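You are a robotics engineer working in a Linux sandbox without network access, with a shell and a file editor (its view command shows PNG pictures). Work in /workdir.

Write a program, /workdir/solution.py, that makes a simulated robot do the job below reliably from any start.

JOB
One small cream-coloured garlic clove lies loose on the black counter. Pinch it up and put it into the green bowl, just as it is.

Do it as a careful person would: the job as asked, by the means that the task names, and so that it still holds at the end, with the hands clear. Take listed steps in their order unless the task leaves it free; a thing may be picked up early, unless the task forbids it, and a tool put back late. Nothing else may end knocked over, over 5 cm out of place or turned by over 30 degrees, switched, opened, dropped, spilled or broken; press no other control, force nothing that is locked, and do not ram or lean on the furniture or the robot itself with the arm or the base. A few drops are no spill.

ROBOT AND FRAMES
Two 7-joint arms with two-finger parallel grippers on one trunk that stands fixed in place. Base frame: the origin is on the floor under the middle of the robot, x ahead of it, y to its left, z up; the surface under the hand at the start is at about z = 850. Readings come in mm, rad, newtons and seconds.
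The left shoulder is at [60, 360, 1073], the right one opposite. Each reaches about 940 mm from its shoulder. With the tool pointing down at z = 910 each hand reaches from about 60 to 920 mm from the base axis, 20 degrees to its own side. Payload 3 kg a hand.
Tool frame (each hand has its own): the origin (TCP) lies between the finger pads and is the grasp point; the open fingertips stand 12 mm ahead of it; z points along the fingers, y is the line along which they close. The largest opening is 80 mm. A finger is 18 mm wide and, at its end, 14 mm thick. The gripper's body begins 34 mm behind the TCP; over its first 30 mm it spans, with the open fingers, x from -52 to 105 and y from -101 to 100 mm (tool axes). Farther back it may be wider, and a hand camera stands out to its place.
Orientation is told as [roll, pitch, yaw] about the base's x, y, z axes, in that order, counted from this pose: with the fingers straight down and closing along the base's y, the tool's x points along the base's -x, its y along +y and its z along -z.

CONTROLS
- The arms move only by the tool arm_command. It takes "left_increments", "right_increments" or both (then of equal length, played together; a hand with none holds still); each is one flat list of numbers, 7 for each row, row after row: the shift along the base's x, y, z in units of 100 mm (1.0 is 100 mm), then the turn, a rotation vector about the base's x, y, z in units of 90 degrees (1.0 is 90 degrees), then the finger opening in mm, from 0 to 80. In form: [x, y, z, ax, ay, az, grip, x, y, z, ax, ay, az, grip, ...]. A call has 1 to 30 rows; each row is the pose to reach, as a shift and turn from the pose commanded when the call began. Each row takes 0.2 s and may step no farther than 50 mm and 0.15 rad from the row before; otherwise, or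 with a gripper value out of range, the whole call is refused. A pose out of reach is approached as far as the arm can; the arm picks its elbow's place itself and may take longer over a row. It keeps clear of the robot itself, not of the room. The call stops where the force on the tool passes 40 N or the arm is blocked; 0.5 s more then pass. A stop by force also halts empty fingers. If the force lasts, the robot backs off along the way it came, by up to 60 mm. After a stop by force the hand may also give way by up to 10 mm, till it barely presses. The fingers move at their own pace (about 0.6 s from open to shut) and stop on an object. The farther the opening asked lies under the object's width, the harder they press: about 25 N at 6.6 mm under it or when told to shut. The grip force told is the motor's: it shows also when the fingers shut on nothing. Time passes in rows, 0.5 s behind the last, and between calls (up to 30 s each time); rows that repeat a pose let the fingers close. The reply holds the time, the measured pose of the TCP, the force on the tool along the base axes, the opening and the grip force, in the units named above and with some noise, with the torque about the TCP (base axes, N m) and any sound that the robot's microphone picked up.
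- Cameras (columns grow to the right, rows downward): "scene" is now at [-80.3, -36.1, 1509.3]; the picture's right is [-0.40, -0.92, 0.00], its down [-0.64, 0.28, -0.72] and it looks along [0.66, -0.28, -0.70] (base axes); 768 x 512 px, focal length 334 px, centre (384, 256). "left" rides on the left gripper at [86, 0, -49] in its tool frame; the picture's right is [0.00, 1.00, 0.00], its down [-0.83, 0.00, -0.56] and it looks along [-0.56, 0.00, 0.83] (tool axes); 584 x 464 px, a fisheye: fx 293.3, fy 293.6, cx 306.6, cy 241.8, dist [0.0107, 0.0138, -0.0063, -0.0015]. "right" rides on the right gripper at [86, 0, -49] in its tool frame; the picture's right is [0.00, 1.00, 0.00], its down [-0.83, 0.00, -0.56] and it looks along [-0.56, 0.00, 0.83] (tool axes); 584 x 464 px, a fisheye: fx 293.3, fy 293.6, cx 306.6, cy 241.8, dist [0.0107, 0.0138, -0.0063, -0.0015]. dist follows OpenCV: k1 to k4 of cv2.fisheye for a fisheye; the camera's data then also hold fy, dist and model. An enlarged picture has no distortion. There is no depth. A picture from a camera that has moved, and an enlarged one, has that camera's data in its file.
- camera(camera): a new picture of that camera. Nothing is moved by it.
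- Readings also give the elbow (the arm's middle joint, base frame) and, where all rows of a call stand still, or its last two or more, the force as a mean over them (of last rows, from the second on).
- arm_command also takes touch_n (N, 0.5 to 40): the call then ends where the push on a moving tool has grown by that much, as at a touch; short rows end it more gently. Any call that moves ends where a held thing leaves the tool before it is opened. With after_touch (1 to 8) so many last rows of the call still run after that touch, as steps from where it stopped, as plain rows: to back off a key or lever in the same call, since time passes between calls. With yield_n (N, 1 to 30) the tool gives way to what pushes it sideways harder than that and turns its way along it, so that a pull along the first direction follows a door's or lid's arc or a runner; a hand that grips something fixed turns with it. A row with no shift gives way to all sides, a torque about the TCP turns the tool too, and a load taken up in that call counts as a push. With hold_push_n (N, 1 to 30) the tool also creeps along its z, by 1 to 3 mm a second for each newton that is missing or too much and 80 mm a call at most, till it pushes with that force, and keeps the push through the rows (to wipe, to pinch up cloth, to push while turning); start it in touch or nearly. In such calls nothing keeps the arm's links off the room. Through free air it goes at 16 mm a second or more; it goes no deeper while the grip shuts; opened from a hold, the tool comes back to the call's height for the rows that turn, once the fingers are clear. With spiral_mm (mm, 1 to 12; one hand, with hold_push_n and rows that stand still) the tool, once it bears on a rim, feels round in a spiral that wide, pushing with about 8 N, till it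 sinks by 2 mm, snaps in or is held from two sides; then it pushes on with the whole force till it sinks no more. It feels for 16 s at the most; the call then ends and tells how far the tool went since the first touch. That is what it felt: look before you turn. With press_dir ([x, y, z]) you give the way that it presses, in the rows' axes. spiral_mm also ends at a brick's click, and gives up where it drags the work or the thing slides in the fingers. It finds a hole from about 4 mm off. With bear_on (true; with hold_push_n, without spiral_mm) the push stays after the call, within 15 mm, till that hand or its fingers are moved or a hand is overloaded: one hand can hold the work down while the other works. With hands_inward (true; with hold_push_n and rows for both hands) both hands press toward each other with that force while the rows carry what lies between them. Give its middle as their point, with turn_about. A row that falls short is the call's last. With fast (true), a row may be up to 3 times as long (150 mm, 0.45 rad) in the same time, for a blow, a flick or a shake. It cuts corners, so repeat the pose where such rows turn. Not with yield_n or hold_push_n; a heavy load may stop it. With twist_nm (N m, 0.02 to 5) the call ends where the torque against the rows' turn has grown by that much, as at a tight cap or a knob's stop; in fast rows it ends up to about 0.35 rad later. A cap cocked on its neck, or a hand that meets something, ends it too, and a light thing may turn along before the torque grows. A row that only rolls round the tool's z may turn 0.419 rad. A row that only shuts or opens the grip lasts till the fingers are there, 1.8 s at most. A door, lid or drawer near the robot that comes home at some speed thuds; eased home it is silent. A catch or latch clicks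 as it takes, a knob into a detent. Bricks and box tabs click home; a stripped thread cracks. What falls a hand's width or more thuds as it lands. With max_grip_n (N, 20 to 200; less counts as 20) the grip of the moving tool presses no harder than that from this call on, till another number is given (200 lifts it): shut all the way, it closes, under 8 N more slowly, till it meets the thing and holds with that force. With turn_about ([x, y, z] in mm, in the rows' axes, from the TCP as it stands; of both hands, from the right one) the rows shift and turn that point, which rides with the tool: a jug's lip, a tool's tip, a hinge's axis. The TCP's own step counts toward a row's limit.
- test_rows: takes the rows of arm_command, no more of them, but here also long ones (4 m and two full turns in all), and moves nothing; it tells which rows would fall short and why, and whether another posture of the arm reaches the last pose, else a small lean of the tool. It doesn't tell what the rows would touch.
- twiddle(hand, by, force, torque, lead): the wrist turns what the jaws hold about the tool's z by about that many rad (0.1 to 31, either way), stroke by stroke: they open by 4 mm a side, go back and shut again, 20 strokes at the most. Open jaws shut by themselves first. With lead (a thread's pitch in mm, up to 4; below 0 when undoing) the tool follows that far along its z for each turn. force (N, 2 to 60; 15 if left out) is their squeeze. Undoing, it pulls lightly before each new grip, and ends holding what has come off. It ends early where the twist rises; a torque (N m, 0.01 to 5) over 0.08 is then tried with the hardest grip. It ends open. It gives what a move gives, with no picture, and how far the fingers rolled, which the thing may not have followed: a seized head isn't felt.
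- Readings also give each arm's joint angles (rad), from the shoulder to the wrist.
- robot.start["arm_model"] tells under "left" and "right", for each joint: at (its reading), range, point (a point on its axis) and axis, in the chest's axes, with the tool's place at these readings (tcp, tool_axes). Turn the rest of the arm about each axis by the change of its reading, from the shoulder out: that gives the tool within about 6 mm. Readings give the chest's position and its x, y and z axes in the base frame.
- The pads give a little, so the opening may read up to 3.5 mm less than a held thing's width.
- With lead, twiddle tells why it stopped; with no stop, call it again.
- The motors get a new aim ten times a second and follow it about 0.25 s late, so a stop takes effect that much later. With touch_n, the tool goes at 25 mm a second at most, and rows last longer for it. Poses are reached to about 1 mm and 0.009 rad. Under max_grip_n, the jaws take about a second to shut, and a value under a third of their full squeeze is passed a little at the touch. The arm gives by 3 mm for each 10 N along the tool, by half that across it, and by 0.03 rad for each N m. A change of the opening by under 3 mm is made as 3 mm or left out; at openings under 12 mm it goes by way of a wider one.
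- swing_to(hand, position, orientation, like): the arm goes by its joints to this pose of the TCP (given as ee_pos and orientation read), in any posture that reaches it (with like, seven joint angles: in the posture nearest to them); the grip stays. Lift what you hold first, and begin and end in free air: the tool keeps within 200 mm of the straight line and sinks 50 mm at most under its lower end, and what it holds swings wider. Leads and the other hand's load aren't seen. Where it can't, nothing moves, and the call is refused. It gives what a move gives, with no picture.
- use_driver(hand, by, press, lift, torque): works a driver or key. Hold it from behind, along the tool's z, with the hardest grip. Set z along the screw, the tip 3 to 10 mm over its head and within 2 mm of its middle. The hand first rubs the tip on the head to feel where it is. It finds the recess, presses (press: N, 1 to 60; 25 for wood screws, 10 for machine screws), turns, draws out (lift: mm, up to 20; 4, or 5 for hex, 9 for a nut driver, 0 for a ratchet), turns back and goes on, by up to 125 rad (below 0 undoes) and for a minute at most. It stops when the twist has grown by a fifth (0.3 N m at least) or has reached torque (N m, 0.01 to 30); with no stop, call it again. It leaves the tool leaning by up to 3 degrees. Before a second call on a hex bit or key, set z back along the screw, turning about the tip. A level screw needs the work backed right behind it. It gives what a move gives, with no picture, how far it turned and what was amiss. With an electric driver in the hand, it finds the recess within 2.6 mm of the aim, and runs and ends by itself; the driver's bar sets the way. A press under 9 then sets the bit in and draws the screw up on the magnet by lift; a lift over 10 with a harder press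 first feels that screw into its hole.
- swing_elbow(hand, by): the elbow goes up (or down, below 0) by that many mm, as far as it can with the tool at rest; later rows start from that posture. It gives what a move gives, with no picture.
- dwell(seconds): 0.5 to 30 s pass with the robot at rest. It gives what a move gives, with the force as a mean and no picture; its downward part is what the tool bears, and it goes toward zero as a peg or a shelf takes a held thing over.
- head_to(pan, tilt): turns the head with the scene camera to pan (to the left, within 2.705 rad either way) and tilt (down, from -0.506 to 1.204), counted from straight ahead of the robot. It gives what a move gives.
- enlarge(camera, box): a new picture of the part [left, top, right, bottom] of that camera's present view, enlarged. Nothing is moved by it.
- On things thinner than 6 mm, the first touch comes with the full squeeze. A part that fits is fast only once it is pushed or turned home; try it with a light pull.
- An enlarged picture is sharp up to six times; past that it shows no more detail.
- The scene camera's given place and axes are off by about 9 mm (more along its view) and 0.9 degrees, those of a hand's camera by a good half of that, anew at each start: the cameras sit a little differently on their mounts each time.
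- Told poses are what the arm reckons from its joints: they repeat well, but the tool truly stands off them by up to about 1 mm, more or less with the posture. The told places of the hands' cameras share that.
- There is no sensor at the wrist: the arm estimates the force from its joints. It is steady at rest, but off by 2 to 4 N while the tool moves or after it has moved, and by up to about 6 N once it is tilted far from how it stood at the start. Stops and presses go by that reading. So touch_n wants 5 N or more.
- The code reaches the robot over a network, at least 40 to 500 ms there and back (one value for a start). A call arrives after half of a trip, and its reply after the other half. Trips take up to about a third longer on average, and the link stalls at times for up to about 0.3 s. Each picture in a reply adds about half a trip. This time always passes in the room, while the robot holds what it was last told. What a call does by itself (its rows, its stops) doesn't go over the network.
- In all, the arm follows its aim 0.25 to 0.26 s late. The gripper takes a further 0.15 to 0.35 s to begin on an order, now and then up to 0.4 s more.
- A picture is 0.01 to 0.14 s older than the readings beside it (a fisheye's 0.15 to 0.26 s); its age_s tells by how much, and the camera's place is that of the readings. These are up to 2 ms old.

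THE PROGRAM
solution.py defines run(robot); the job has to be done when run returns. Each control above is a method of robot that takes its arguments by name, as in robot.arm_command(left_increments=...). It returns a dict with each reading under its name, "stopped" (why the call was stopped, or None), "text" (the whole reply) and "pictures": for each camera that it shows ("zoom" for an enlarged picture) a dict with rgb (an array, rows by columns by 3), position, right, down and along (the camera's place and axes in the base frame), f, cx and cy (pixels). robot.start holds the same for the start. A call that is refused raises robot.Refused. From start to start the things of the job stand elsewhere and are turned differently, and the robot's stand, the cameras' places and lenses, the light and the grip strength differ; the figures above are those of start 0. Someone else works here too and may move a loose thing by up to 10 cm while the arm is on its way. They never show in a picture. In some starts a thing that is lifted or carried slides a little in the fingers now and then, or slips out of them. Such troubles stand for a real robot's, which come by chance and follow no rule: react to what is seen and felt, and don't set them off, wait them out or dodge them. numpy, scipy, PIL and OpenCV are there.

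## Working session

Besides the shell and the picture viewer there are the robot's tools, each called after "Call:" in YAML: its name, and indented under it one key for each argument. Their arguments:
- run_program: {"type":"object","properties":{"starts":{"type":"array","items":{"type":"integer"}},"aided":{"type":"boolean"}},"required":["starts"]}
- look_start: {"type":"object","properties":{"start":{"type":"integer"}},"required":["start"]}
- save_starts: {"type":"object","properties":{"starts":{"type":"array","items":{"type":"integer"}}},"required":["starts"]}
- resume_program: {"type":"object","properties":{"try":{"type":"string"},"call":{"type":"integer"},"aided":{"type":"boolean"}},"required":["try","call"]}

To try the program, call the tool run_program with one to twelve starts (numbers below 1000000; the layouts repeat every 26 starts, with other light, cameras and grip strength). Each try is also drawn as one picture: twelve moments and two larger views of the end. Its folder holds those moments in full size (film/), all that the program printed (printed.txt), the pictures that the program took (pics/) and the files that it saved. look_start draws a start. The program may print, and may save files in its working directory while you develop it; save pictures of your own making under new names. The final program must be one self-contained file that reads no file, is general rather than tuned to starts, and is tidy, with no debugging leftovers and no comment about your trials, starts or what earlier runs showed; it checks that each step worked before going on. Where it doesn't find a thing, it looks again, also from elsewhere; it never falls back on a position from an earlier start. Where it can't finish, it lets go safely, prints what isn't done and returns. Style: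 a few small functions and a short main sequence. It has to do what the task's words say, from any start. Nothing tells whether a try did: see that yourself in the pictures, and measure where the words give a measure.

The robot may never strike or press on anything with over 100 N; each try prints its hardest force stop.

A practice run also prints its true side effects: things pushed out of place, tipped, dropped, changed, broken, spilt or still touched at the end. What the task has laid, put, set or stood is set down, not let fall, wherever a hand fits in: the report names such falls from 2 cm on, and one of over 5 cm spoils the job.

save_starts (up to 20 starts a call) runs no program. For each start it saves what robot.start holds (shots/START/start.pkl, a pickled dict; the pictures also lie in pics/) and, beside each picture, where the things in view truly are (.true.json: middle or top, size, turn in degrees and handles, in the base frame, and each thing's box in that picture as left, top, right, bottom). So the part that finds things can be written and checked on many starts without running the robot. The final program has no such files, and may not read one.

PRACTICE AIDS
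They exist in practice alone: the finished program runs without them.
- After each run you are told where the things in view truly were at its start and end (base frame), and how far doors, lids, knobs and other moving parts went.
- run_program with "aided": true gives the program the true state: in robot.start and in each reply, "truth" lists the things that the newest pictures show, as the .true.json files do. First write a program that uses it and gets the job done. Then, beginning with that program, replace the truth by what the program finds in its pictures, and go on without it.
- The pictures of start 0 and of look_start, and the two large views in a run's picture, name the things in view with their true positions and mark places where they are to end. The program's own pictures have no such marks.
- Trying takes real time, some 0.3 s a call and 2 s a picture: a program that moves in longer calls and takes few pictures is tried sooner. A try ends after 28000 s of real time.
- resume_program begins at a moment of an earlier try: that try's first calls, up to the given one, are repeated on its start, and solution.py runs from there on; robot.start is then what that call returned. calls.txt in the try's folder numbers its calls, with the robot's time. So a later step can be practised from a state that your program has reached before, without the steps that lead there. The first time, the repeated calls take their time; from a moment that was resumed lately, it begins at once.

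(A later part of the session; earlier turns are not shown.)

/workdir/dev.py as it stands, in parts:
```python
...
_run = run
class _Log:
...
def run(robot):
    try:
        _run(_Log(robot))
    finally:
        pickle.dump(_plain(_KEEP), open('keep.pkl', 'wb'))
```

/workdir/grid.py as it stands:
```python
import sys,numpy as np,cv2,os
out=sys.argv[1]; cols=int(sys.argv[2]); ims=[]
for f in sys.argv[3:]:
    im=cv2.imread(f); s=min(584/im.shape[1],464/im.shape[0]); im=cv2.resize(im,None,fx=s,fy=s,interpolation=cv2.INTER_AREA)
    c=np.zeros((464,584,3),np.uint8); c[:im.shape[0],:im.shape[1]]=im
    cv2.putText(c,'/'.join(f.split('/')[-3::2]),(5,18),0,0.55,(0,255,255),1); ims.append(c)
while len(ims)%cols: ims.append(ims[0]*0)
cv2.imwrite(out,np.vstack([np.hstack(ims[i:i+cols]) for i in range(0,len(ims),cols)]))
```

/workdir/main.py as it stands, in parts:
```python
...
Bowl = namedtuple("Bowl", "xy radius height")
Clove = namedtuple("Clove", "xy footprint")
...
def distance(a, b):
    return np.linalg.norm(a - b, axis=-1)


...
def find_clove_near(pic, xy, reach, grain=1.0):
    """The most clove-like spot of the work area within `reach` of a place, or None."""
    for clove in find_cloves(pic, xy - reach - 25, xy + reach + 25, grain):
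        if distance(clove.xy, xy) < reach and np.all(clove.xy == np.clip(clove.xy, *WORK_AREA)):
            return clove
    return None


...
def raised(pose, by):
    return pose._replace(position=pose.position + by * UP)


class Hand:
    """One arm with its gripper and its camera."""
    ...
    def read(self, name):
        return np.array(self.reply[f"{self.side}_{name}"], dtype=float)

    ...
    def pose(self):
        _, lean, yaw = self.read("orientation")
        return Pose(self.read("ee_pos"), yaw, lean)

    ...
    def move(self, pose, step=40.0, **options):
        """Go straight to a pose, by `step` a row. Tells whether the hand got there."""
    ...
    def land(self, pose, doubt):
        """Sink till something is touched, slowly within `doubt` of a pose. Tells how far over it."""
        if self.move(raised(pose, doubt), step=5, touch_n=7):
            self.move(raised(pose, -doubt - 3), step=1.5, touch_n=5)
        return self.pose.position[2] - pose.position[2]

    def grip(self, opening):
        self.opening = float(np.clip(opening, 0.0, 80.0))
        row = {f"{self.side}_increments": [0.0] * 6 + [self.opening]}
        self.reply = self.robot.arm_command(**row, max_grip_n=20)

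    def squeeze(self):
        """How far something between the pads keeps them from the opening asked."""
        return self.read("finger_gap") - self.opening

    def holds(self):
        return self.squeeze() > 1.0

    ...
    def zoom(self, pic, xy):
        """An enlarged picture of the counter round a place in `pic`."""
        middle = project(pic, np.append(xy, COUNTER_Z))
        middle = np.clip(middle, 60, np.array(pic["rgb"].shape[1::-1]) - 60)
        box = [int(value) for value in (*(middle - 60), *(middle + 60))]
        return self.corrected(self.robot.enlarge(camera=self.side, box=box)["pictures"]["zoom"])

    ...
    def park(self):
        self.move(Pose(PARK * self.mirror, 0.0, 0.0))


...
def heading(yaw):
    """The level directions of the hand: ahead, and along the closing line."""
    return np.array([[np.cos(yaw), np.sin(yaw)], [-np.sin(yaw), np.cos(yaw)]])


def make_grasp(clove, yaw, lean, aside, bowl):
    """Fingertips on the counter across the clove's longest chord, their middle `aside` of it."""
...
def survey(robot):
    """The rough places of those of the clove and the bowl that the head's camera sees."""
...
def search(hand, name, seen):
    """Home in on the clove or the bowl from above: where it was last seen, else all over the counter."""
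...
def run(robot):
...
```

View /workdir/runs/011_start4/film.png

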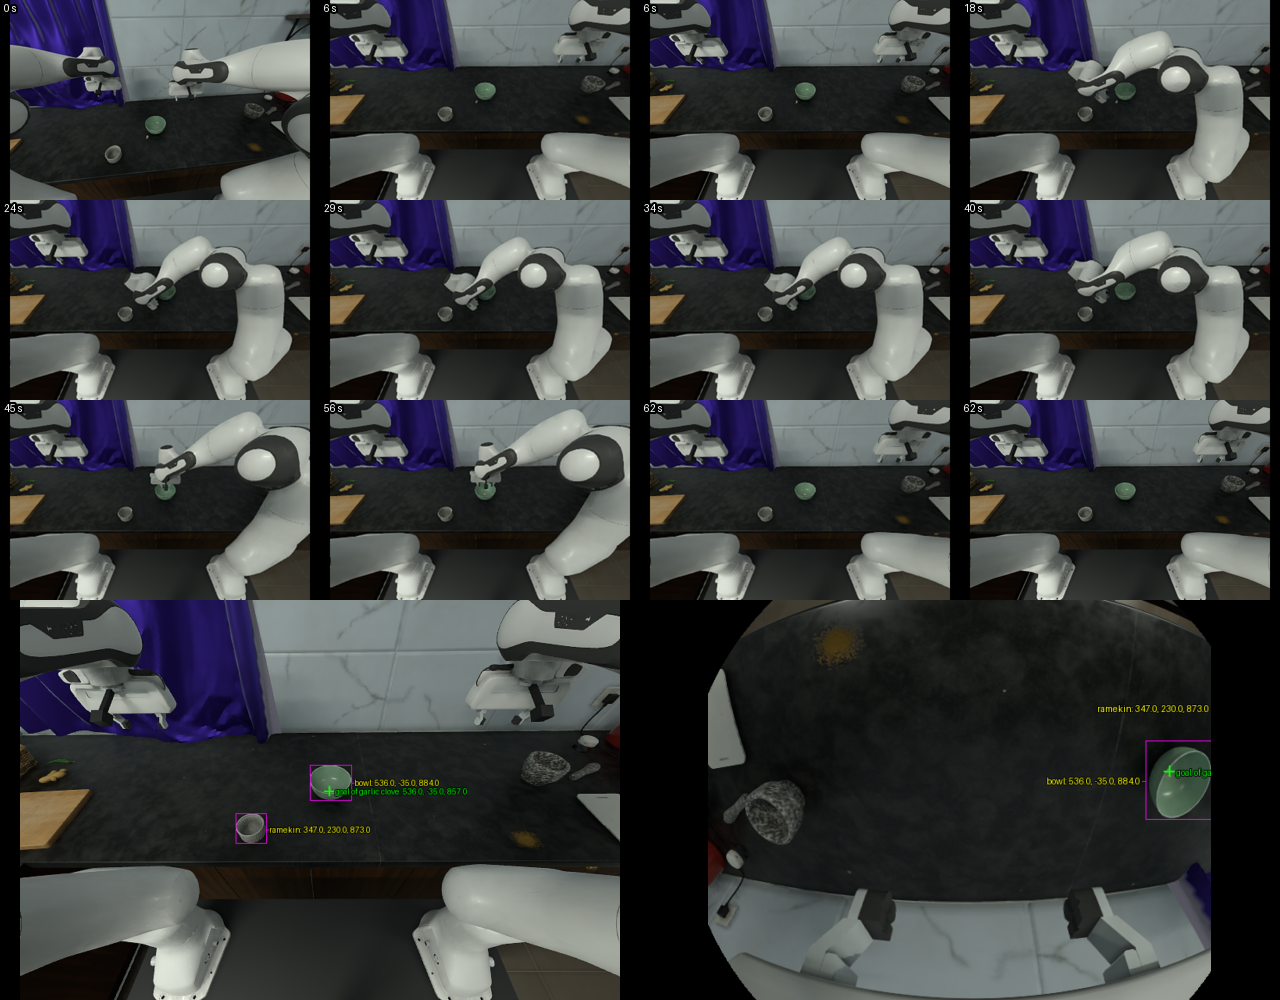

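```bash
cd /workdir; cat runs/008_start4/printed.txt; cat > show.py <<'EOF'
import sys,glob,re
for d in sorted(glob.glob(f'runs/{sys.argv[1]}_*'),key=lambda s:int(s.split('start')[1])):
    print('==',d)
    for l in open(d+'/printed.txt'):
        if re.search(sys.argv[2] if len(sys.argv)>2 else r'plan_grasp|Setback|Done|Not done|TRUTH (bowl|ram)|test:|Error|left the|thud',l): print(l.rstrip()[:230])
EOF
sed -i 's/^def run(robot):\n    try/&/' dev.py; python3 - <<'EOF'
s=open('/workdir/dev.py').read()
s=s.replace("""    try:
        _run(_Log(robot))
    finally:
""","""    import io, contextlib
    buf = io.StringIO()
    try:
        with contextlib.redirect_stdout(buf):
            _run(_Log(robot))
    finally:
        open('log.txt', 'w').write(buf.getvalue())
        import re
        L = buf.getvalue().splitlines()
        print('\\n'.join(l[:150] for l in L if re.search(r'plan_grasp|Setback|Done|Not done|TRUTH (bowl|ram)|thud', l)))
        print(*[l for l in L if 'TRUTH garlic' in l][-2:], sep='\\n')
""")
open('/workdir/dev.py','w').write(s)
EOF
sed -i 's/printed.txt/log.txt/' show.py; cat main.py dev.py > solution.py
```

```text
MOVED bowl [536.0, -36.0] [510.0, -92.0] before close
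```

Call:
run_program:
  starts: [1,2,3,5,6,7,8,9,10,11,12]
  aided: true

```text
start 1: the program crashed; ended at 47 s after 29 calls; force stops 0; side effects: clove husk a is still touched; clove husk b is still touched; picture: runs/012_start1/film.png
truly, at the start (base frame, mm): bowl middle [406.0, -134.0, 884.0], turned -159.0 degrees; garlic husk middle [417.0, 28.0, 856.0], turned -90.0 degrees; garlic husk middle [417.0, 27.0, 853.0], turned -90.0 degrees; ramekin middle [480.0, 335.0, 873.0], turned -90.0 degrees
truly, at the end (base frame, mm): bowl middle [406.0, -134.0, 884.0], turned -159.0 degrees; garlic husk middle [404.0, -138.0, 878.0], turned -47.0 degrees; garlic husk middle [405.0, -138.0, 875.0], turned -47.0 degrees; ramekin middle [480.0, 335.0, 873.0], turned -90.0 degrees; left crockery cupboard door middle [317.0, -181.0, 450.0], turned to 0.0 degrees (shut 0.0, open 108.0)
truly, parts that move: left crockery cupboard door turns from 0 (shut) to 108 (open) degrees: 0 at the start, 0 to 0 on the way, 0 at the end
      plan_grasp -> [418.7  30.1 862. ] yaw -60 lean 0 op 34.9 (0.5s)
 28    TRUTH garlic husk [ 402. -138.  943.] -> [404.0, -138.0, 884.0] yaw -47.0 tilt 89
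 29    TRUTH garlic husk [ 404. -138.  884.] -> [404.0, -138.0, 878.0] yaw -47.0 tilt 89
Traceback (most recent call last):
  File "solution.py", line 599, in run
    _run(_Log(robot))
    ~~~~^^^^^^^^^^^^^
  File "solution.py", line 535, in run
    set_down(hand, carry_over_bowl(hand, bowl, seen))
    ~~~~~~~~^^^^^^^^^^^^^^^^^^^^^^^^^^^^^^^^^^^^^^^^^
  File "solution.py", line 504, in set_down
    height = hand.land(release, doubt=8)
  File "solution.py", line 280, in land
    self.move(raised(pose, -doubt - 3), step=1.5, touch_n=5)
    ~~~~~~~~~^^^^^^^^^^^^^^^^^^^^^^^^^^^^^^^^^^^^^^^^^^^^^^^
  File "solution.py", line 274, in move
    self.reply = self.robot.arm_command(**self.rows(way), **options)
                 ~~~~~~~~~~~~~~~~~~~~~~^^^^^^^^^^^^^^^^^^^^^^^^^^^^^
  File "solution.py", line 566, in call
    k = (t['name'], tuple(t['size']))
                          ~^^^^^^^^
KeyError: 'size'

start 2: the program ran to its end; ended at 50 s after 35 calls; force stops 0; side effects: none; picture: runs/012_start2/film.png
truly, at the start (base frame, mm): bowl middle [493.0, -291.0, 884.0], turned -74.0 degrees; garlic husk middle [417.0, 78.0, 856.0], turned -90.0 degrees; garlic husk middle [417.0, 77.0, 853.0], turned -90.0 degrees; ramekin middle [557.0, 280.0, 873.0], turned -90.0 degrees
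truly, at the end (base frame, mm): bowl middle [493.0, -291.0, 884.0], turned -74.0 degrees; garlic husk middle [490.0, -291.0, 860.0], turned -88.0 degrees; garlic husk middle [490.0, -292.0, 857.0], turned -88.0 degrees; ramekin middle [557.0, 280.0, 873.0], turned -90.0 degrees
      plan_grasp -> [420.8  78.2 862. ] yaw 0 lean 0 op 26.2 (0.5s)
Done: the clove lies in the green bowl.
 28    TRUTH garlic husk [ 489. -291.  885.] -> [490.0, -291.0, 877.0] yaw -90.0 tilt 91
 29    TRUTH garlic husk [ 490. -291.  877.] -> [490.0, -291.0, 860.0] yaw -88.0 tilt 90

start 3: the program ran to its end; ended at 50 s after 37 calls; force stops 0; side effects: none; picture: runs/012_start3/film.png
truly, at the start (base frame, mm): bowl middle [686.0, 137.0, 884.0], turned 23.0 degrees; garlic husk middle [467.0, 78.0, 856.0], turned -90.0 degrees; garlic husk middle [467.0, 77.0, 853.0], turned -90.0 degrees; ramekin middle [530.0, 312.0, 873.0], turned -90.0 degrees
truly, at the end (base frame, mm): bowl middle [686.0, 136.0, 884.0], turned 23.0 degrees; ramekin middle [530.0, 312.0, 873.0], turned -90.0 degrees
      plan_grasp -> [470.6  77.8 862. ] yaw 0 lean 0 op 26.0 (0.5s)
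Done: the clove lies in the green bowl.
 29    TRUTH garlic husk [683. 136. 884.] -> [683.0, 137.0, 877.0] yaw -90.0 tilt 90
 30    TRUTH garlic husk [683. 137. 877.] -> [683.0, 137.0, 860.0] yaw -88.0 tilt 90

start 5: the program ran to its end; ended at 54 s after 41 calls; force stops 0; side effects: none; picture: runs/012_start5/film.png
truly, at the start (base frame, mm): bowl middle [696.0, -166.0, 884.0], turned 133.0 degrees; ramekin middle [644.0, 280.0, 873.0], turned -90.0 degrees
truly, at the end (base frame, mm): bowl middle [696.0, -166.0, 884.0], turned 133.0 degrees; ramekin middle [644.0, 280.0, 873.0], turned -90.0 degrees
      plan_grasp -> [420.6  78.5 862. ] yaw 0 lean 0 op 26.0 (0.5s)
Done: the clove lies in the green bowl.
 33    TRUTH garlic husk [ 693. -166.  885.] -> [694.0, -167.0, 878.0] yaw -90.0 tilt 91
 34    TRUTH garlic husk [ 694. -167.  878.] -> [693.0, -167.0, 860.0] yaw -89.0 tilt 90

start 6: the program ran to its end; ended at 85 s after 64 calls; force stops 1, the hardest at 40 N; side effects: none; picture: runs/012_start6/film.png
truly, at the start (base frame, mm): bowl middle [771.0, -110.0, 884.0], turned 85.0 degrees; ramekin middle [596.0, 330.0, 873.0], turned -90.0 degrees; garlic husk middle [417.0, 128.0, 856.0], turned -90.0 degrees; garlic husk middle [417.0, 127.0, 853.0], turned -90.0 degrees
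truly, at the end (base frame, mm): bowl middle [771.0, -110.0, 884.0], turned 85.0 degrees; ramekin middle [596.0, 330.0, 873.0], turned -90.0 degrees; mortar middle [548.0, -762.0, 895.0], turned -90.0 degrees
      plan_grasp -> [419.7 128.  862. ] yaw 0 lean 0 op 26.2 (0.5s)
Setback: the pinch didn't take the clove.
      plan_grasp -> [422.  128.3 862. ] yaw -29 lean 0 op 30.6 (0.5s)
Done: the clove lies in the green bowl.
 55    TRUTH garlic husk [ 765. -114.  884.] -> [766.0, -114.0, 877.0] yaw -62.0 tilt 90
 56    TRUTH garlic husk [ 766. -114.  877.] -> [766.0, -114.0, 860.0] yaw -60.0 tilt 90

start 7: the program ran to its end; ended at 51 s after 37 calls; force stops 0; side effects: none; picture: runs/012_start7/film.png
truly, at the start (base frame, mm): bowl middle [656.0, 116.0, 884.0], turned -150.0 degrees; ramekin middle [426.0, 330.0, 873.0], turned -90.0 degrees; garlic husk middle [417.0, 128.0, 856.0], turned -90.0 degrees; garlic husk middle [417.0, 127.0, 853.0], turned -90.0 degrees
truly, at the end (base frame, mm): bowl middle [656.0, 115.0, 884.0], turned -150.0 degrees; ramekin middle [426.0, 330.0, 873.0], turned -90.0 degrees; mortar middle [548.0, -762.0, 895.0], turned -90.0 degrees
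      plan_grasp -> [420.5 129.  862. ] yaw 0 lean 0 op 26.0 (0.5s)
Done: the clove lies in the green bowl.
 29    TRUTH garlic husk [651. 116. 884.] -> [651.0, 117.0, 877.0] yaw -90.0 tilt 91
 30    TRUTH garlic husk [651. 117. 877.] -> [651.0, 116.0, 860.0] yaw -87.0 tilt 90

start 8: the program ran to its end; ended at 62 s after 42 calls; force stops 0; side effects: none; picture: runs/012_start8/film.png
truly, at the start (base frame, mm): bowl middle [741.0, -126.0, 884.0], turned -41.0 degrees; garlic husk middle [417.0, 128.0, 856.0], turned -90.0 degrees; garlic husk middle [417.0, 127.0, 853.0], turned -90.0 degrees; ramekin middle [679.0, 330.0, 873.0], turned -90.0 degrees
truly, at the end (base frame, mm): bowl middle [741.0, -126.0, 884.0], turned -41.0 degrees; ramekin middle [679.0, 330.0, 873.0], turned -90.0 degrees; mortar middle [548.0, -762.0, 895.0], turned -90.0 degrees
      plan_grasp -> [420.5 127.8 862. ] yaw 0 lean 0 op 26.0 (0.5s)
Done: the clove lies in the green bowl.
 34    TRUTH garlic husk [ 736. -127.  885.] -> [736.0, -127.0, 877.0] yaw -90.0 tilt 90
 35    TRUTH garlic husk [ 736. -127.  877.] -> [736.0, -126.0, 860.0] yaw -88.0 tilt 90

start 9: the program ran to its end; ended at 49 s after 35 calls; force stops 0; side effects: none; picture: runs/012_start9/film.png
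truly, at the start (base frame, mm): bowl middle [607.0, -165.0, 884.0], turned -13.0 degrees; garlic husk middle [417.0, 28.0, 856.0], turned -90.0 degrees; garlic husk middle [417.0, 27.0, 853.0], turned -90.0 degrees; ramekin middle [480.0, 381.0, 873.0], turned -90.0 degrees
truly, at the end (base frame, mm): bowl middle [607.0, -165.0, 884.0], turned -12.0 degrees; ramekin middle [480.0, 381.0, 873.0], turned -90.0 degrees
      plan_grasp -> [420.3  27.9 862. ] yaw 0 lean 0 op 26.0 (0.5s)
Done: the clove lies in the green bowl.
 28    TRUTH garlic husk [ 602. -166.  884.] -> [603.0, -166.0, 877.0] yaw -90.0 tilt 90
 29    TRUTH garlic husk [ 603. -166.  877.] -> [603.0, -165.0, 860.0] yaw -88.0 tilt 90

start 10: the program ran to its end; ended at 49 s after 35 calls; force stops 0; side effects: none; picture: runs/012_start10/film.png
truly, at the start (base frame, mm): bowl middle [600.0, -73.0, 884.0], turned 146.0 degrees; ramekin middle [563.0, 280.0, 873.0], turned -90.0 degrees; garlic husk middle [417.0, 78.0, 856.0], turned -90.0 degrees; garlic husk middle [417.0, 77.0, 853.0], turned -90.0 degrees
truly, at the end (base frame, mm): bowl middle [600.0, -73.0, 884.0], turned 146.0 degrees; ramekin middle [563.0, 280.0, 873.0], turned -90.0 degrees
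      plan_grasp -> [419.3  77.9 862. ] yaw 0 lean 0 op 25.8 (0.5s)
Done: the clove lies in the green bowl.
 28    TRUTH garlic husk [597. -73. 885.] -> [597.0, -72.0, 877.0] yaw -90.0 tilt 90
 29    TRUTH garlic husk [597. -72. 877.] -> [597.0, -72.0, 860.0] yaw -88.0 tilt 90

start 11: the program crashed; ended at 38 s after 28 calls; force stops 0; side effects: clove husk a is still touched; clove husk b is still touched; green bowl is still touched; picture: runs/012_start11/film.png
truly, at the start (base frame, mm): bowl middle [402.0, -204.0, 884.0], turned 37.0 degrees; ramekin middle [480.0, 249.0, 873.0], turned -90.0 degrees; garlic husk middle [417.0, 78.0, 856.0], turned -90.0 degrees; garlic husk middle [417.0, 77.0, 853.0], turned -90.0 degrees
truly, at the end (base frame, mm): bowl middle [402.0, -204.0, 884.0], turned 37.0 degrees; garlic husk middle [400.0, -204.0, 877.0], turned -90.0 degrees; garlic husk middle [400.0, -205.0, 874.0], turned -89.0 degrees; ramekin middle [480.0, 249.0, 873.0], turned -90.0 degrees; left crockery cupboard door middle [317.0, -131.0, 450.0], turned to 0.0 degrees (shut 0.0, open 108.0)
truly, parts that move: left crockery cupboard door turns from 0 (shut) to 108 (open) degrees: 0 at the start, 0 to 0 on the way, 0 at the end
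      plan_grasp -> [419.   77.6 862. ] yaw 1 lean 0 op 26.2 (0.5s)
 27    TRUTH garlic husk [ 398. -204.  944.] -> [400.0, -205.0, 884.0] yaw -90.0 tilt 90
 28    TRUTH garlic husk [ 400. -205.  884.] -> [400.0, -204.0, 877.0] yaw -90.0 tilt 90
Traceback (most recent call last):
  File "solution.py", line 599, in run
    _run(_Log(robot))
    ~~~~^^^^^^^^^^^^^
  File "solution.py", line 535, in run
    set_down(hand, carry_over_bowl(hand, bowl, seen))
    ~~~~~~~~^^^^^^^^^^^^^^^^^^^^^^^^^^^^^^^^^^^^^^^^^
  File "solution.py", line 504, in set_down
    height = hand.land(release, doubt=8)
  File "solution.py", line 280, in land
    self.move(raised(pose, -doubt - 3), step=1.5, touch_n=5)
    ~~~~~~~~~^^^^^^^^^^^^^^^^^^^^^^^^^^^^^^^^^^^^^^^^^^^^^^^
  File "solution.py", line 274, in move
    self.reply = self.robot.arm_command(**self.rows(way), **options)
                 ~~~~~~~~~~~~~~~~~~~~~~^^^^^^^^^^^^^^^^^^^^^^^^^^^^^
  File "solution.py", line 566, in call
    k = (t['name'], tuple(t['size']))
                          ~^^^^^^^^
KeyError: 'size'

start 12: the program ran to its end; ended at 58 s after 41 calls; force stops 0; side effects: none; picture: runs/012_start12/film.png
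truly, at the start (base frame, mm): bowl middle [744.0, -224.0, 884.0], turned 167.0 degrees; garlic husk middle [417.0, 28.0, 856.0], turned -90.0 degrees; garlic husk middle [417.0, 27.0, 853.0], turned -90.0 degrees; ramekin middle [546.0, 230.0, 873.0], turned -90.0 degrees
truly, at the end (base frame, mm): bowl middle [744.0, -224.0, 884.0], turned 166.0 degrees; ramekin middle [546.0, 230.0, 873.0], turned -90.0 degrees
      plan_grasp -> [421.6  27.2 862. ] yaw 0 lean 0 op 26.2 (0.5s)
Done: the clove lies in the green bowl.
 33    TRUTH garlic husk [ 741. -225.  884.] -> [742.0, -225.0, 876.0] yaw -90.0 tilt 91
 34    TRUTH garlic husk [ 742. -225.  876.] -> [741.0, -225.0, 860.0] yaw -84.0 tilt 90
```

```bash
cd /workdir; sed -i "s/k = (t\['name'\], tuple(t\['size'\]))/t.setdefault('size', [0]); k = (t['name'], tuple(t['size']))/" dev.py; cut -c1-330 runs/012_start6/log.txt
```

```text
  1 t2.6 l n6 {} pos [450.8, 449.1, 1199.7] ori [0.0, 0.0, 0.0] F [0.3, 1.3, -0.9] ask 80.0 gap 80.1 gf 0.0  
  2 t4.6 r n7 {} pos [450.0, -450.0, 1200.2] ori [0.002, -0.002, 0.002] F [0.7, 0.9, 1.1] ask 80.0 gap 80.1 gf 0.0  
      find_bowl -> [774.6 -76.8] R 79.6 (0.0s)
      survey -> {'bowl': array([774.6, -76.8]), 'clove': array([417.7, 153.8])} (0.2s)
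  5 test: right hand would fall short: row 3, 4 (row 3: the arm is stretched; short by 24.0 mm and 0.017 rad; no clear posture reaches the last pose from here)
  6 test: right hand would fall short: row 4 (row 4: the arm is stretched; short by 41.0 mm and 0.017 rad; no clear posture reaches the last pose from here; it does with the tool turned by [0.349, -0.367, -0.10
  8 t9.7 r n12 {} pos [694.2, -76.1, 1050.9] ori [-0.002, 0.0, 0.0] F [-1.8, -0.1, 0.7] ask 80.0 gap 80.1 gf 0.1  
      find_bowl -> [ 773.3 -111.4] R 77.7 (0.0s)
 11 t12.5 r n9 {} pos [461.4, 153.2, 960.3] ori [-0.007, 0.59, -0.007] F [-1.1, 1.8, 1.0] ask 80.0 gap 80.1 gf 0.0  
      find_clove_near -> [417.2 129.4] (0.0s)
      find_clove_near -> [417.6 129.1] (0.0s)
      bowl_has_moved -> False (0.0s)
      find_clutter -> 0 (0.0s)
      plan_grasp -> [419.7 128.  862. ] yaw 0 lean 0 op 26.2 (0.5s)
 15 t15.2 r n5 {} pos [419.5, 128.1, 951.7] ori [0.005, 0.002, 0.002] F [-2.5, 0.7, 0.0] ask 26.2 gap 26.6 gf 0.0  
      bowl_has_moved -> False (0.0s)
      find_clove_near -> [417.4 128.3] (0.0s)
 17 t19.7 r n18 {'touch_n': 7} pos [419.8, 127.8, 866.5] ori [-0.005, 0.004, 0.002] F [-3.0, -1.1, 1.0] ask 26.2 gap 26.6 gf 0.0  
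 18 t21.6 r n8 {'touch_n': 5} pos [419.6, 127.8, 862.4] ori [0.002, 0.002, 0.001] F [-2.5, -0.1, 0.7] ask 26.2 gap 26.6 gf 0.0 stopped in row 7 (right hand): the force on the tool changed by as much as was asked; the commanded pose now lies on the row's line, as far along as the tool got 
 19 t23.0 r n1 {'max_grip_n': 20} pos [419.7, 127.8, 862.4] ori [0.002, 0.002, 0.001] F [-2.3, -0.2, 0.7] ask 23.2 gap 23.5 gf 0.0  
 20 t24.3 r n1 {'max_grip_n': 20} pos [419.7, 127.8, 862.4] ori [0.002, 0.002, 0.001] F [-2.4, -0.2, 0.7] ask 20.2 gap 20.7 gf 0.1  
 21 t25.6 r n1 {'max_grip_n': 20} pos [419.7, 127.8, 862.4] ori [0.002, 0.002, 0.001] F [-2.4, -0.2, 0.5] ask 17.2 gap 17.6 gf 0.1  
 22 t26.7 r n1 {'max_grip_n': 20} pos [419.8, 127.7, 862.5] ori [0.002, 0.002, 0.001] F [-2.6, 1.3, -0.2] ask 14.2 gap 15.6 gf 4.3 stopped in row 1 (right hand): the force on the tool passed its limit at 40 N (the readings are from after the stop); the commanded pose is now the measured one 
 23 t27.8 r n1 {'max_grip_n': 20} pos [419.7, 127.7, 862.5] ori [0.002, 0.002, 0.001] F [-2.6, 1.3, -0.4] ask 26.2 gap 26.6 gf 0.1  
 24 t30.0 r n8 {} pos [419.5, 127.7, 951.9] ori [0.002, 0.002, 0.001] F [-3.2, -0.5, 1.5] ask 26.2 gap 26.6 gf 0.0  
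Setback: the pinch didn't take the clove.
 25 t31.8 r n1 {'max_grip_n': 20} pos [419.4, 127.7, 952.0] ori [0.002, 0.002, 0.001] F [-3.3, -0.6, 1.6] ask 80.0 gap 79.6 gf 0.0  
 26 t32.8 l n1 {} pos [449.4, 450.6, 1200.1] ori [0.0, 0.0, 0.0] F [0.7, 0.5, 0.2] ask 80.0 gap 80.1 gf 0.0  
 27 t37.4 r n16 {} pos [450.7, -449.2, 1200.0] ori [-0.002, -0.002, 0.002] F [-1.2, -0.6, -1.2] ask 80.0 gap 79.6 gf 0.0  
      find_bowl -> [774.3 -77.4] R 79.7 (0.0s)
      survey -> {'bowl': array([774.3, -77.4]), 'clove': array([417. , 153.9])} (0.1s)
 30 test: right hand would fall short: row 3, 4 (row 3: the arm is stretched; short by 23.0 mm and 0.017 rad; no clear posture reaches the last pose from here)
 31 test: right hand would fall short: row 4 (row 4: the arm is stretched; short by 40.0 mm and 0.017 rad; no clear posture reaches the last pose from here; it does with the tool turned by [0.349, -0.367, -0.10
 33 t43.1 r n12 {} pos [693.3, -79.5, 1051.1] ori [-0.002, -0.002, 0.002] F [0.2, 0.7, -1.8] ask 80.0 gap 79.6 gf 0.1  
      find_bowl -> [ 767.6 -110.5] R 75.7 (0.0s)
      clove_lies_in -> False (0.0s)
 36 t46.6 r n9 {} pos [460.9, 155.3, 960.9] ori [-0.002, 0.588, -0.005] F [-1.3, 0.1, 1.7] ask 80.0 gap 79.6 gf 0.0  
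      find_clove_near -> [416.8 129. ] (0.0s)
      find_clove_near -> [417.4 129.1] (0.0s)
      bowl_has_moved -> False (0.0s)
      find_clutter -> 0 (0.0s)
      plan_grasp -> [422.  128.3 862. ] yaw -29 lean 0 op 30.6 (0.5s)
 40 t50.2 r n9 {} pos [422.4, 128.5, 950.1] ori [0.005, 0.007, -0.508] F [-1.9, 0.1, 0.9] ask 30.6 gap 43.8 gf 0.1  
      bowl_has_moved -> False (0.0s)
      find_clove_near -> [417.1 130. ] (0.0s)
 42 t54.5 r n17 {'touch_n': 7} pos [422.3, 128.3, 866.1] ori [-0.007, -0.002, -0.508] F [-3.1, 0.1, 2.0] ask 30.6 gap 30.8 gf 0.1  
 43 t56.1 r n8 {'touch_n': 5} pos [422.0, 127.9, 862.5] ori [0.004, -0.003, -0.508] F [-3.2, 1.9, 3.0] ask 30.6 gap 30.8 gf 0.0 stopped in row 5 (right hand): the force on the tool changed by as much as was asked; the commanded pose now lies on the row's line, as far along as the tool got 
 44 t57.4 r n1 {'max_grip_n': 20} pos [422.0, 127.9, 862.5] ori [0.004, -0.003, -0.508] F [-3.2, 1.9, 2.9] ask 27.6 gap 27.7 gf 0.2  
 45 t58.7 r n1 {'max_grip_n': 20} pos [422.0, 127.9, 862.5] ori [0.004, -0.004, -0.499] F [-2.6, 2.2, 3.0] ask 24.6 gap 24.6 gf 0.0  
 46 t60.0 r n1 {'max_grip_n': 20} pos [422.0, 127.9, 862.5] ori [0.004, -0.004, -0.499] F [-2.6, 2.2, 2.9] ask 21.6 gap 21.8 gf 0.1  
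 47 t61.5 r n1 {'max_grip_n': 20} pos [422.0, 127.8, 862.7] ori [0.004, -0.004, -0.499] F [-2.6, 2.0, 3.6] ask 18.6 gap 19.8 gf 4.0  
 48 t62.7 r n1 {'max_grip_n': 20} pos [422.0, 127.8, 862.6] ori [0.004, -0.004, -0.499] F [-2.6, 2.2, 3.0] ask 15.6 gap 19.6 gf 20.6  
 49 t65.0 r n8 {} pos [421.6, 128.7, 949.6] ori [-0.002, -0.002, -0.506] F [-2.4, -0.7, -1.5] ask 15.6 gap 19.6 gf 21.1  
 49    TRUTH garlic husk [416. 127. 856.] -> [416.0, 128.0, 943.0] yaw -91.0 tilt 90
 51 t69.2 r n17 {} pos [767.7, -110.6, 951.1] ori [0.002, 0.002, -0.007] F [-2.0, 0.4, -1.0] ask 15.6 gap 19.6 gf 20.7  
 51    TRUTH garlic husk [416. 128. 943.] -> [763.0, -114.0, 945.0] yaw -63.0 tilt 90
      find_bowl -> [ 769.8 -110.8] R 74.7 (0.0s)
 54 t72.6 r n12 {'touch_n': 7} pos [769.7, -110.6, 890.2] ori [0.0, 0.002, 0.0] F [-0.9, -1.4, 2.8] ask 15.6 gap 19.6 gf 21.1  
 54    TRUTH garlic husk [ 763. -114.  944.] -> [765.0, -114.0, 884.0] yaw -62.0 tilt 90
 55 t74.8 r n12 {'touch_n': 5} pos [770.3, -110.3, 883.9] ori [0.0, -0.002, 0.002] F [-2.6, -0.4, 2.0] ask 15.6 gap 19.6 gf 21.2 stopped in row 8 (right hand): the force on the tool changed by as much as was asked; the commanded pose now lies on the row's line, as far along as the tool got 
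 55    TRUTH garlic husk [ 765. -114.  884.] -> [766.0, -114.0, 877.0] yaw -62.0 tilt 90
 56 t75.8 r n1 {'max_grip_n': 20} pos [770.3, -110.3, 883.9] ori [0.0, -0.002, 0.002] F [-2.5, -0.5, 1.8] ask 30.6 gap 30.6 gf 0.0  
 56    TRUTH garlic husk [ 766. -114.  877.] -> [766.0, -114.0, 860.0] yaw -60.0 tilt 90
 57 t77.7 r n6 {} pos [769.9, -110.4, 963.7] ori [0.0, -0.002, 0.0] F [-0.4, -0.1, -1.6] ask 30.6 gap 30.6 gf 0.1  
 58 t79.1 r n1 {'max_grip_n': 20} pos [769.9, -110.3, 963.7] ori [0.0, -0.002, 0.0] F [-0.7, -0.4, -0.9] ask 80.0 gap 80.1 gf 0.1  
 59 test: right hand would fall short: row 2, 3, 4 (row 2: the arm is stretched; short by 26.0 mm and 0.14 rad; no clear posture reaches the last pose from here)
 60 test: right hand would fall short: row 4 (row 4: the arm is stretched; short by 26.0 mm and 0.07 rad; no clear posture reaches the last pose from here; it does with the tool turned by [0.349, -0.367, -0.105
 62 t80.9 r n3 {} pos [688.3, -111.8, 1049.8] ori [0.0, -0.003, 0.0] F [-2.1, -0.1, 2.3] ask 80.0 gap 80.1 gf 0.1  
      find_bowl -> [ 768.6 -110.7] R 76.1 (0.0s)
      clove_lies_in -> True (0.0s)
 64 t84.9 r n12 {} pos [451.2, -448.5, 1200.4] ori [0.0, 0.004, 0.002] F [-2.1, -1.5, -1.6] ask 80.0 gap 80.1 gf 0.0  
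Done: the clove lies in the green bowl.
```

```bash
cd /workdir; ls runs/012_start6/pics | grep png | tr '\n' ' '; python3 - <<'EOF'
import cv2,glob,numpy as np
fs=sorted(glob.glob('runs/012_start6/pics/*zoom.png'))
r=sorted(glob.glob('runs/012_start6/pics/*right.png'))
a=cv2.imread(r[-1])[190:290,250:370]; a=cv2.resize(a,None,fx=5,fy=5,interpolation=cv2.INTER_CUBIC); cv2.imwrite('m1.png',a)
a=cv2.imread(r[-2])[290:420,230:390]; a=cv2.resize(a,None,fx=4,fy=4,interpolation=cv2.INTER_CUBIC); cv2.imwrite('m2.png',a)
import subprocess; subprocess.run(['python3','grid.py','g.png','3',*fs,r[-2],'m2.png',r[-1],'m1.png'])
EOF
```

```text
000_left.png 000_right.png 000_scene.png 005_scene.png 010_right.png 014_right.png 015_zoom.png 018_right.png 035_scene.png 040_right.png 044_right.png 045_zoom.png 048_right.png 062_right.png 075_right.png 
```

View /workdir/g.png

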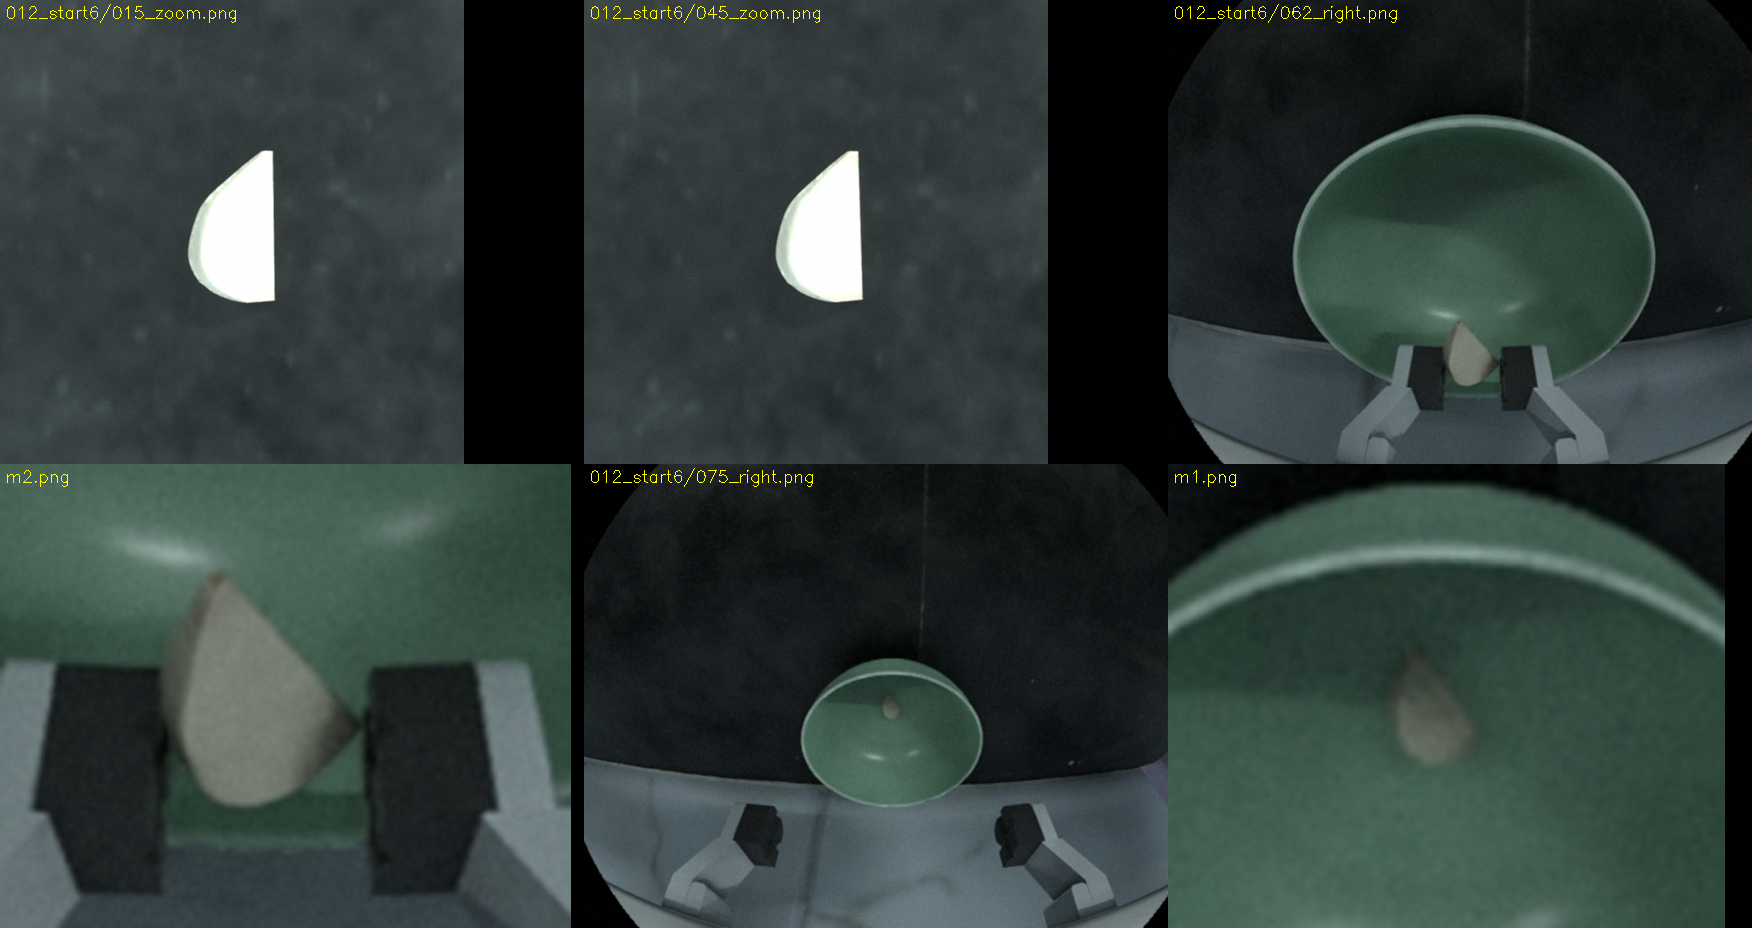

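```bash
cd /workdir; cat > exp6.py <<'EOF'


import json, random
def husks(hand):
    g = [t for t in hand.reply.get('truth', []) if 'garlic' in t['name']]
    return sorted(g, key=lambda t: (t['name'] != 'garlic husk', t['size'][0]))
def run(robot):
    hands = [Hand(robot, 'left'), Hand(robot, 'right')]
    for h in hands: h.park()
    seen = survey(robot); H = hands[1]
    rnd = random.Random(int(robot.start['left_ee_pos'][0] * 10) + SEED)
    c, pic = search(H, 'clove', seen)
    c = find_clove_near(H.zoom(pic, c.xy), c.xy, 10, grain=0.25)
    H.move(raised(H.pose, 1))
    t = husks(H)[0]
    local = (c.footprint - t['centre'][:2]) @ heading(np.radians(t['yaw'] + 90)).T
    bowl = Bowl(np.array([0, 0.]), 76, 68)
    out = []; first = True
    trials = TRIALS * REPS; rnd.shuffle(trials)
    for dyaw, lift, lean, along in trials:
        t = husks(H)[0]; y0 = np.radians((t['yaw'] + 90 + 180) % 360 - 180)
        if abs(t['tilt'] - 90) > 5 or abs(y0) > 0.6: print('clove turned', t); break
        fp = local @ heading(y0) + t['centre'][:2]
        yaw = y0 + np.radians(dyaw + rnd.uniform(-2, 2))
        if yaw > 1.9: yaw -= np.pi
        g = make_grasp(Clove(fp.mean(0), fp), yaw, np.radians(lean), 0, bowl)
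        down = g.down._replace(position=g.down.position + np.r_[heading(y0)[1] * along, 0])
        H.opening = g.opening - 3 + rnd.uniform(-1.5, 1.5)
        H.move(raised(down, 18))
        if first: H.grip(H.opening); first = False
        dz = H.land(down, 4)
        if lift: H.move(raised(H.pose, lift))
        z0 = H.pose.position[2]; steps = []
        ok = False
        while H.opening > 8:
            H.grip(H.opening - 3)
            steps.append([round(H.opening, 1), float(H.read('finger_gap')), float(H.read('gripper_force')), round(H.pose.position[2] - z0, 1), H.read('ft_force').tolist()])
            if H.reply['stopped'] or H.pose.position[2] > z0 + 0.9: break
            if H.squeeze() > 2.8: ok = True; break
        stop = H.reply['stopped']; ori = H.read('orientation').tolist()
        held = None
        if ok:
            p = H.pose; H.move(raised(p, 12), step=12); held = husks(H)[0]['centre'][2] > 862 and bool(H.holds())
            H.move(raised(p, 1.5)._replace(yaw=p.yaw - y0), step=6)
        H.grip(H.read('finger_gap') + 8); H.move(raised(H.pose, 18))
        hs = husks(H)
        out.append(dict(s=[dyaw, lift, lean, along], dz=round(dz, 1), z0=z0, ok=ok, held=held, stop=stop and stop[:90], steps=steps[-3:], ori=ori, husks=[(h['centre'], h['yaw'], h['tilt']) for h in hs]))
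        json.dump(out, open('out.json', 'w'))
        if len(hs) > 1 and (abs((hs[0]['yaw'] - hs[1]['yaw'] + 180) % 360 - 180) > 4 or distance(np.array(hs[0]['centre']), hs[1]['centre']) > 5 or len(hs) > 2):
            print('SPLIT', out[-1]); break
    print(len(out), 'pinches', sum(bool(o['stop']) for o in out), 'stops', sum(not o['held'] for o in out), 'not held')
EOF
cat > ana6.py <<'EOF'
import json,glob,sys,collections
S=collections.defaultdict(list)
for r in sys.argv[1:]:
  for f in glob.glob(f'runs/{r}_*/out.json'):
    for o in json.load(open(f)): o['f']=f.split('/')[1]; S[tuple(o['s'])].append(o)
import numpy as np
for k,v in sorted(S.items()):
    print(k,len(v),'stops',sum(bool(o['stop']) for o in v),'notok',sum(not o['ok'] for o in v),'notheld',sum(not o['held'] for o in v),'z0 %.2f+-%.2f'%(np.mean([o['z0'] for o in v]),np.std([o['z0'] for o in v])),'gf %.1f'%np.mean([o['steps'][-1][2] for o in v]),'gap %.1f'%np.mean([o['steps'][-1][1] for o in v]))
for k,v in sorted(S.items()):
    for o in v:
        if o['stop'] or not o['held']: print(k,o['f'],o['z0'],'STOP' if o['stop'] else '',o['ori'],o['steps'][-2:],o['husks'])
EOF
(cat main.py exp6.py; echo "SEED=0; REPS=4; TRIALS=[(d,l,0,0) for d in (0,-35,35,90) for l in (0,0.5)]") > solution.py
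```

```text
(no output)
```

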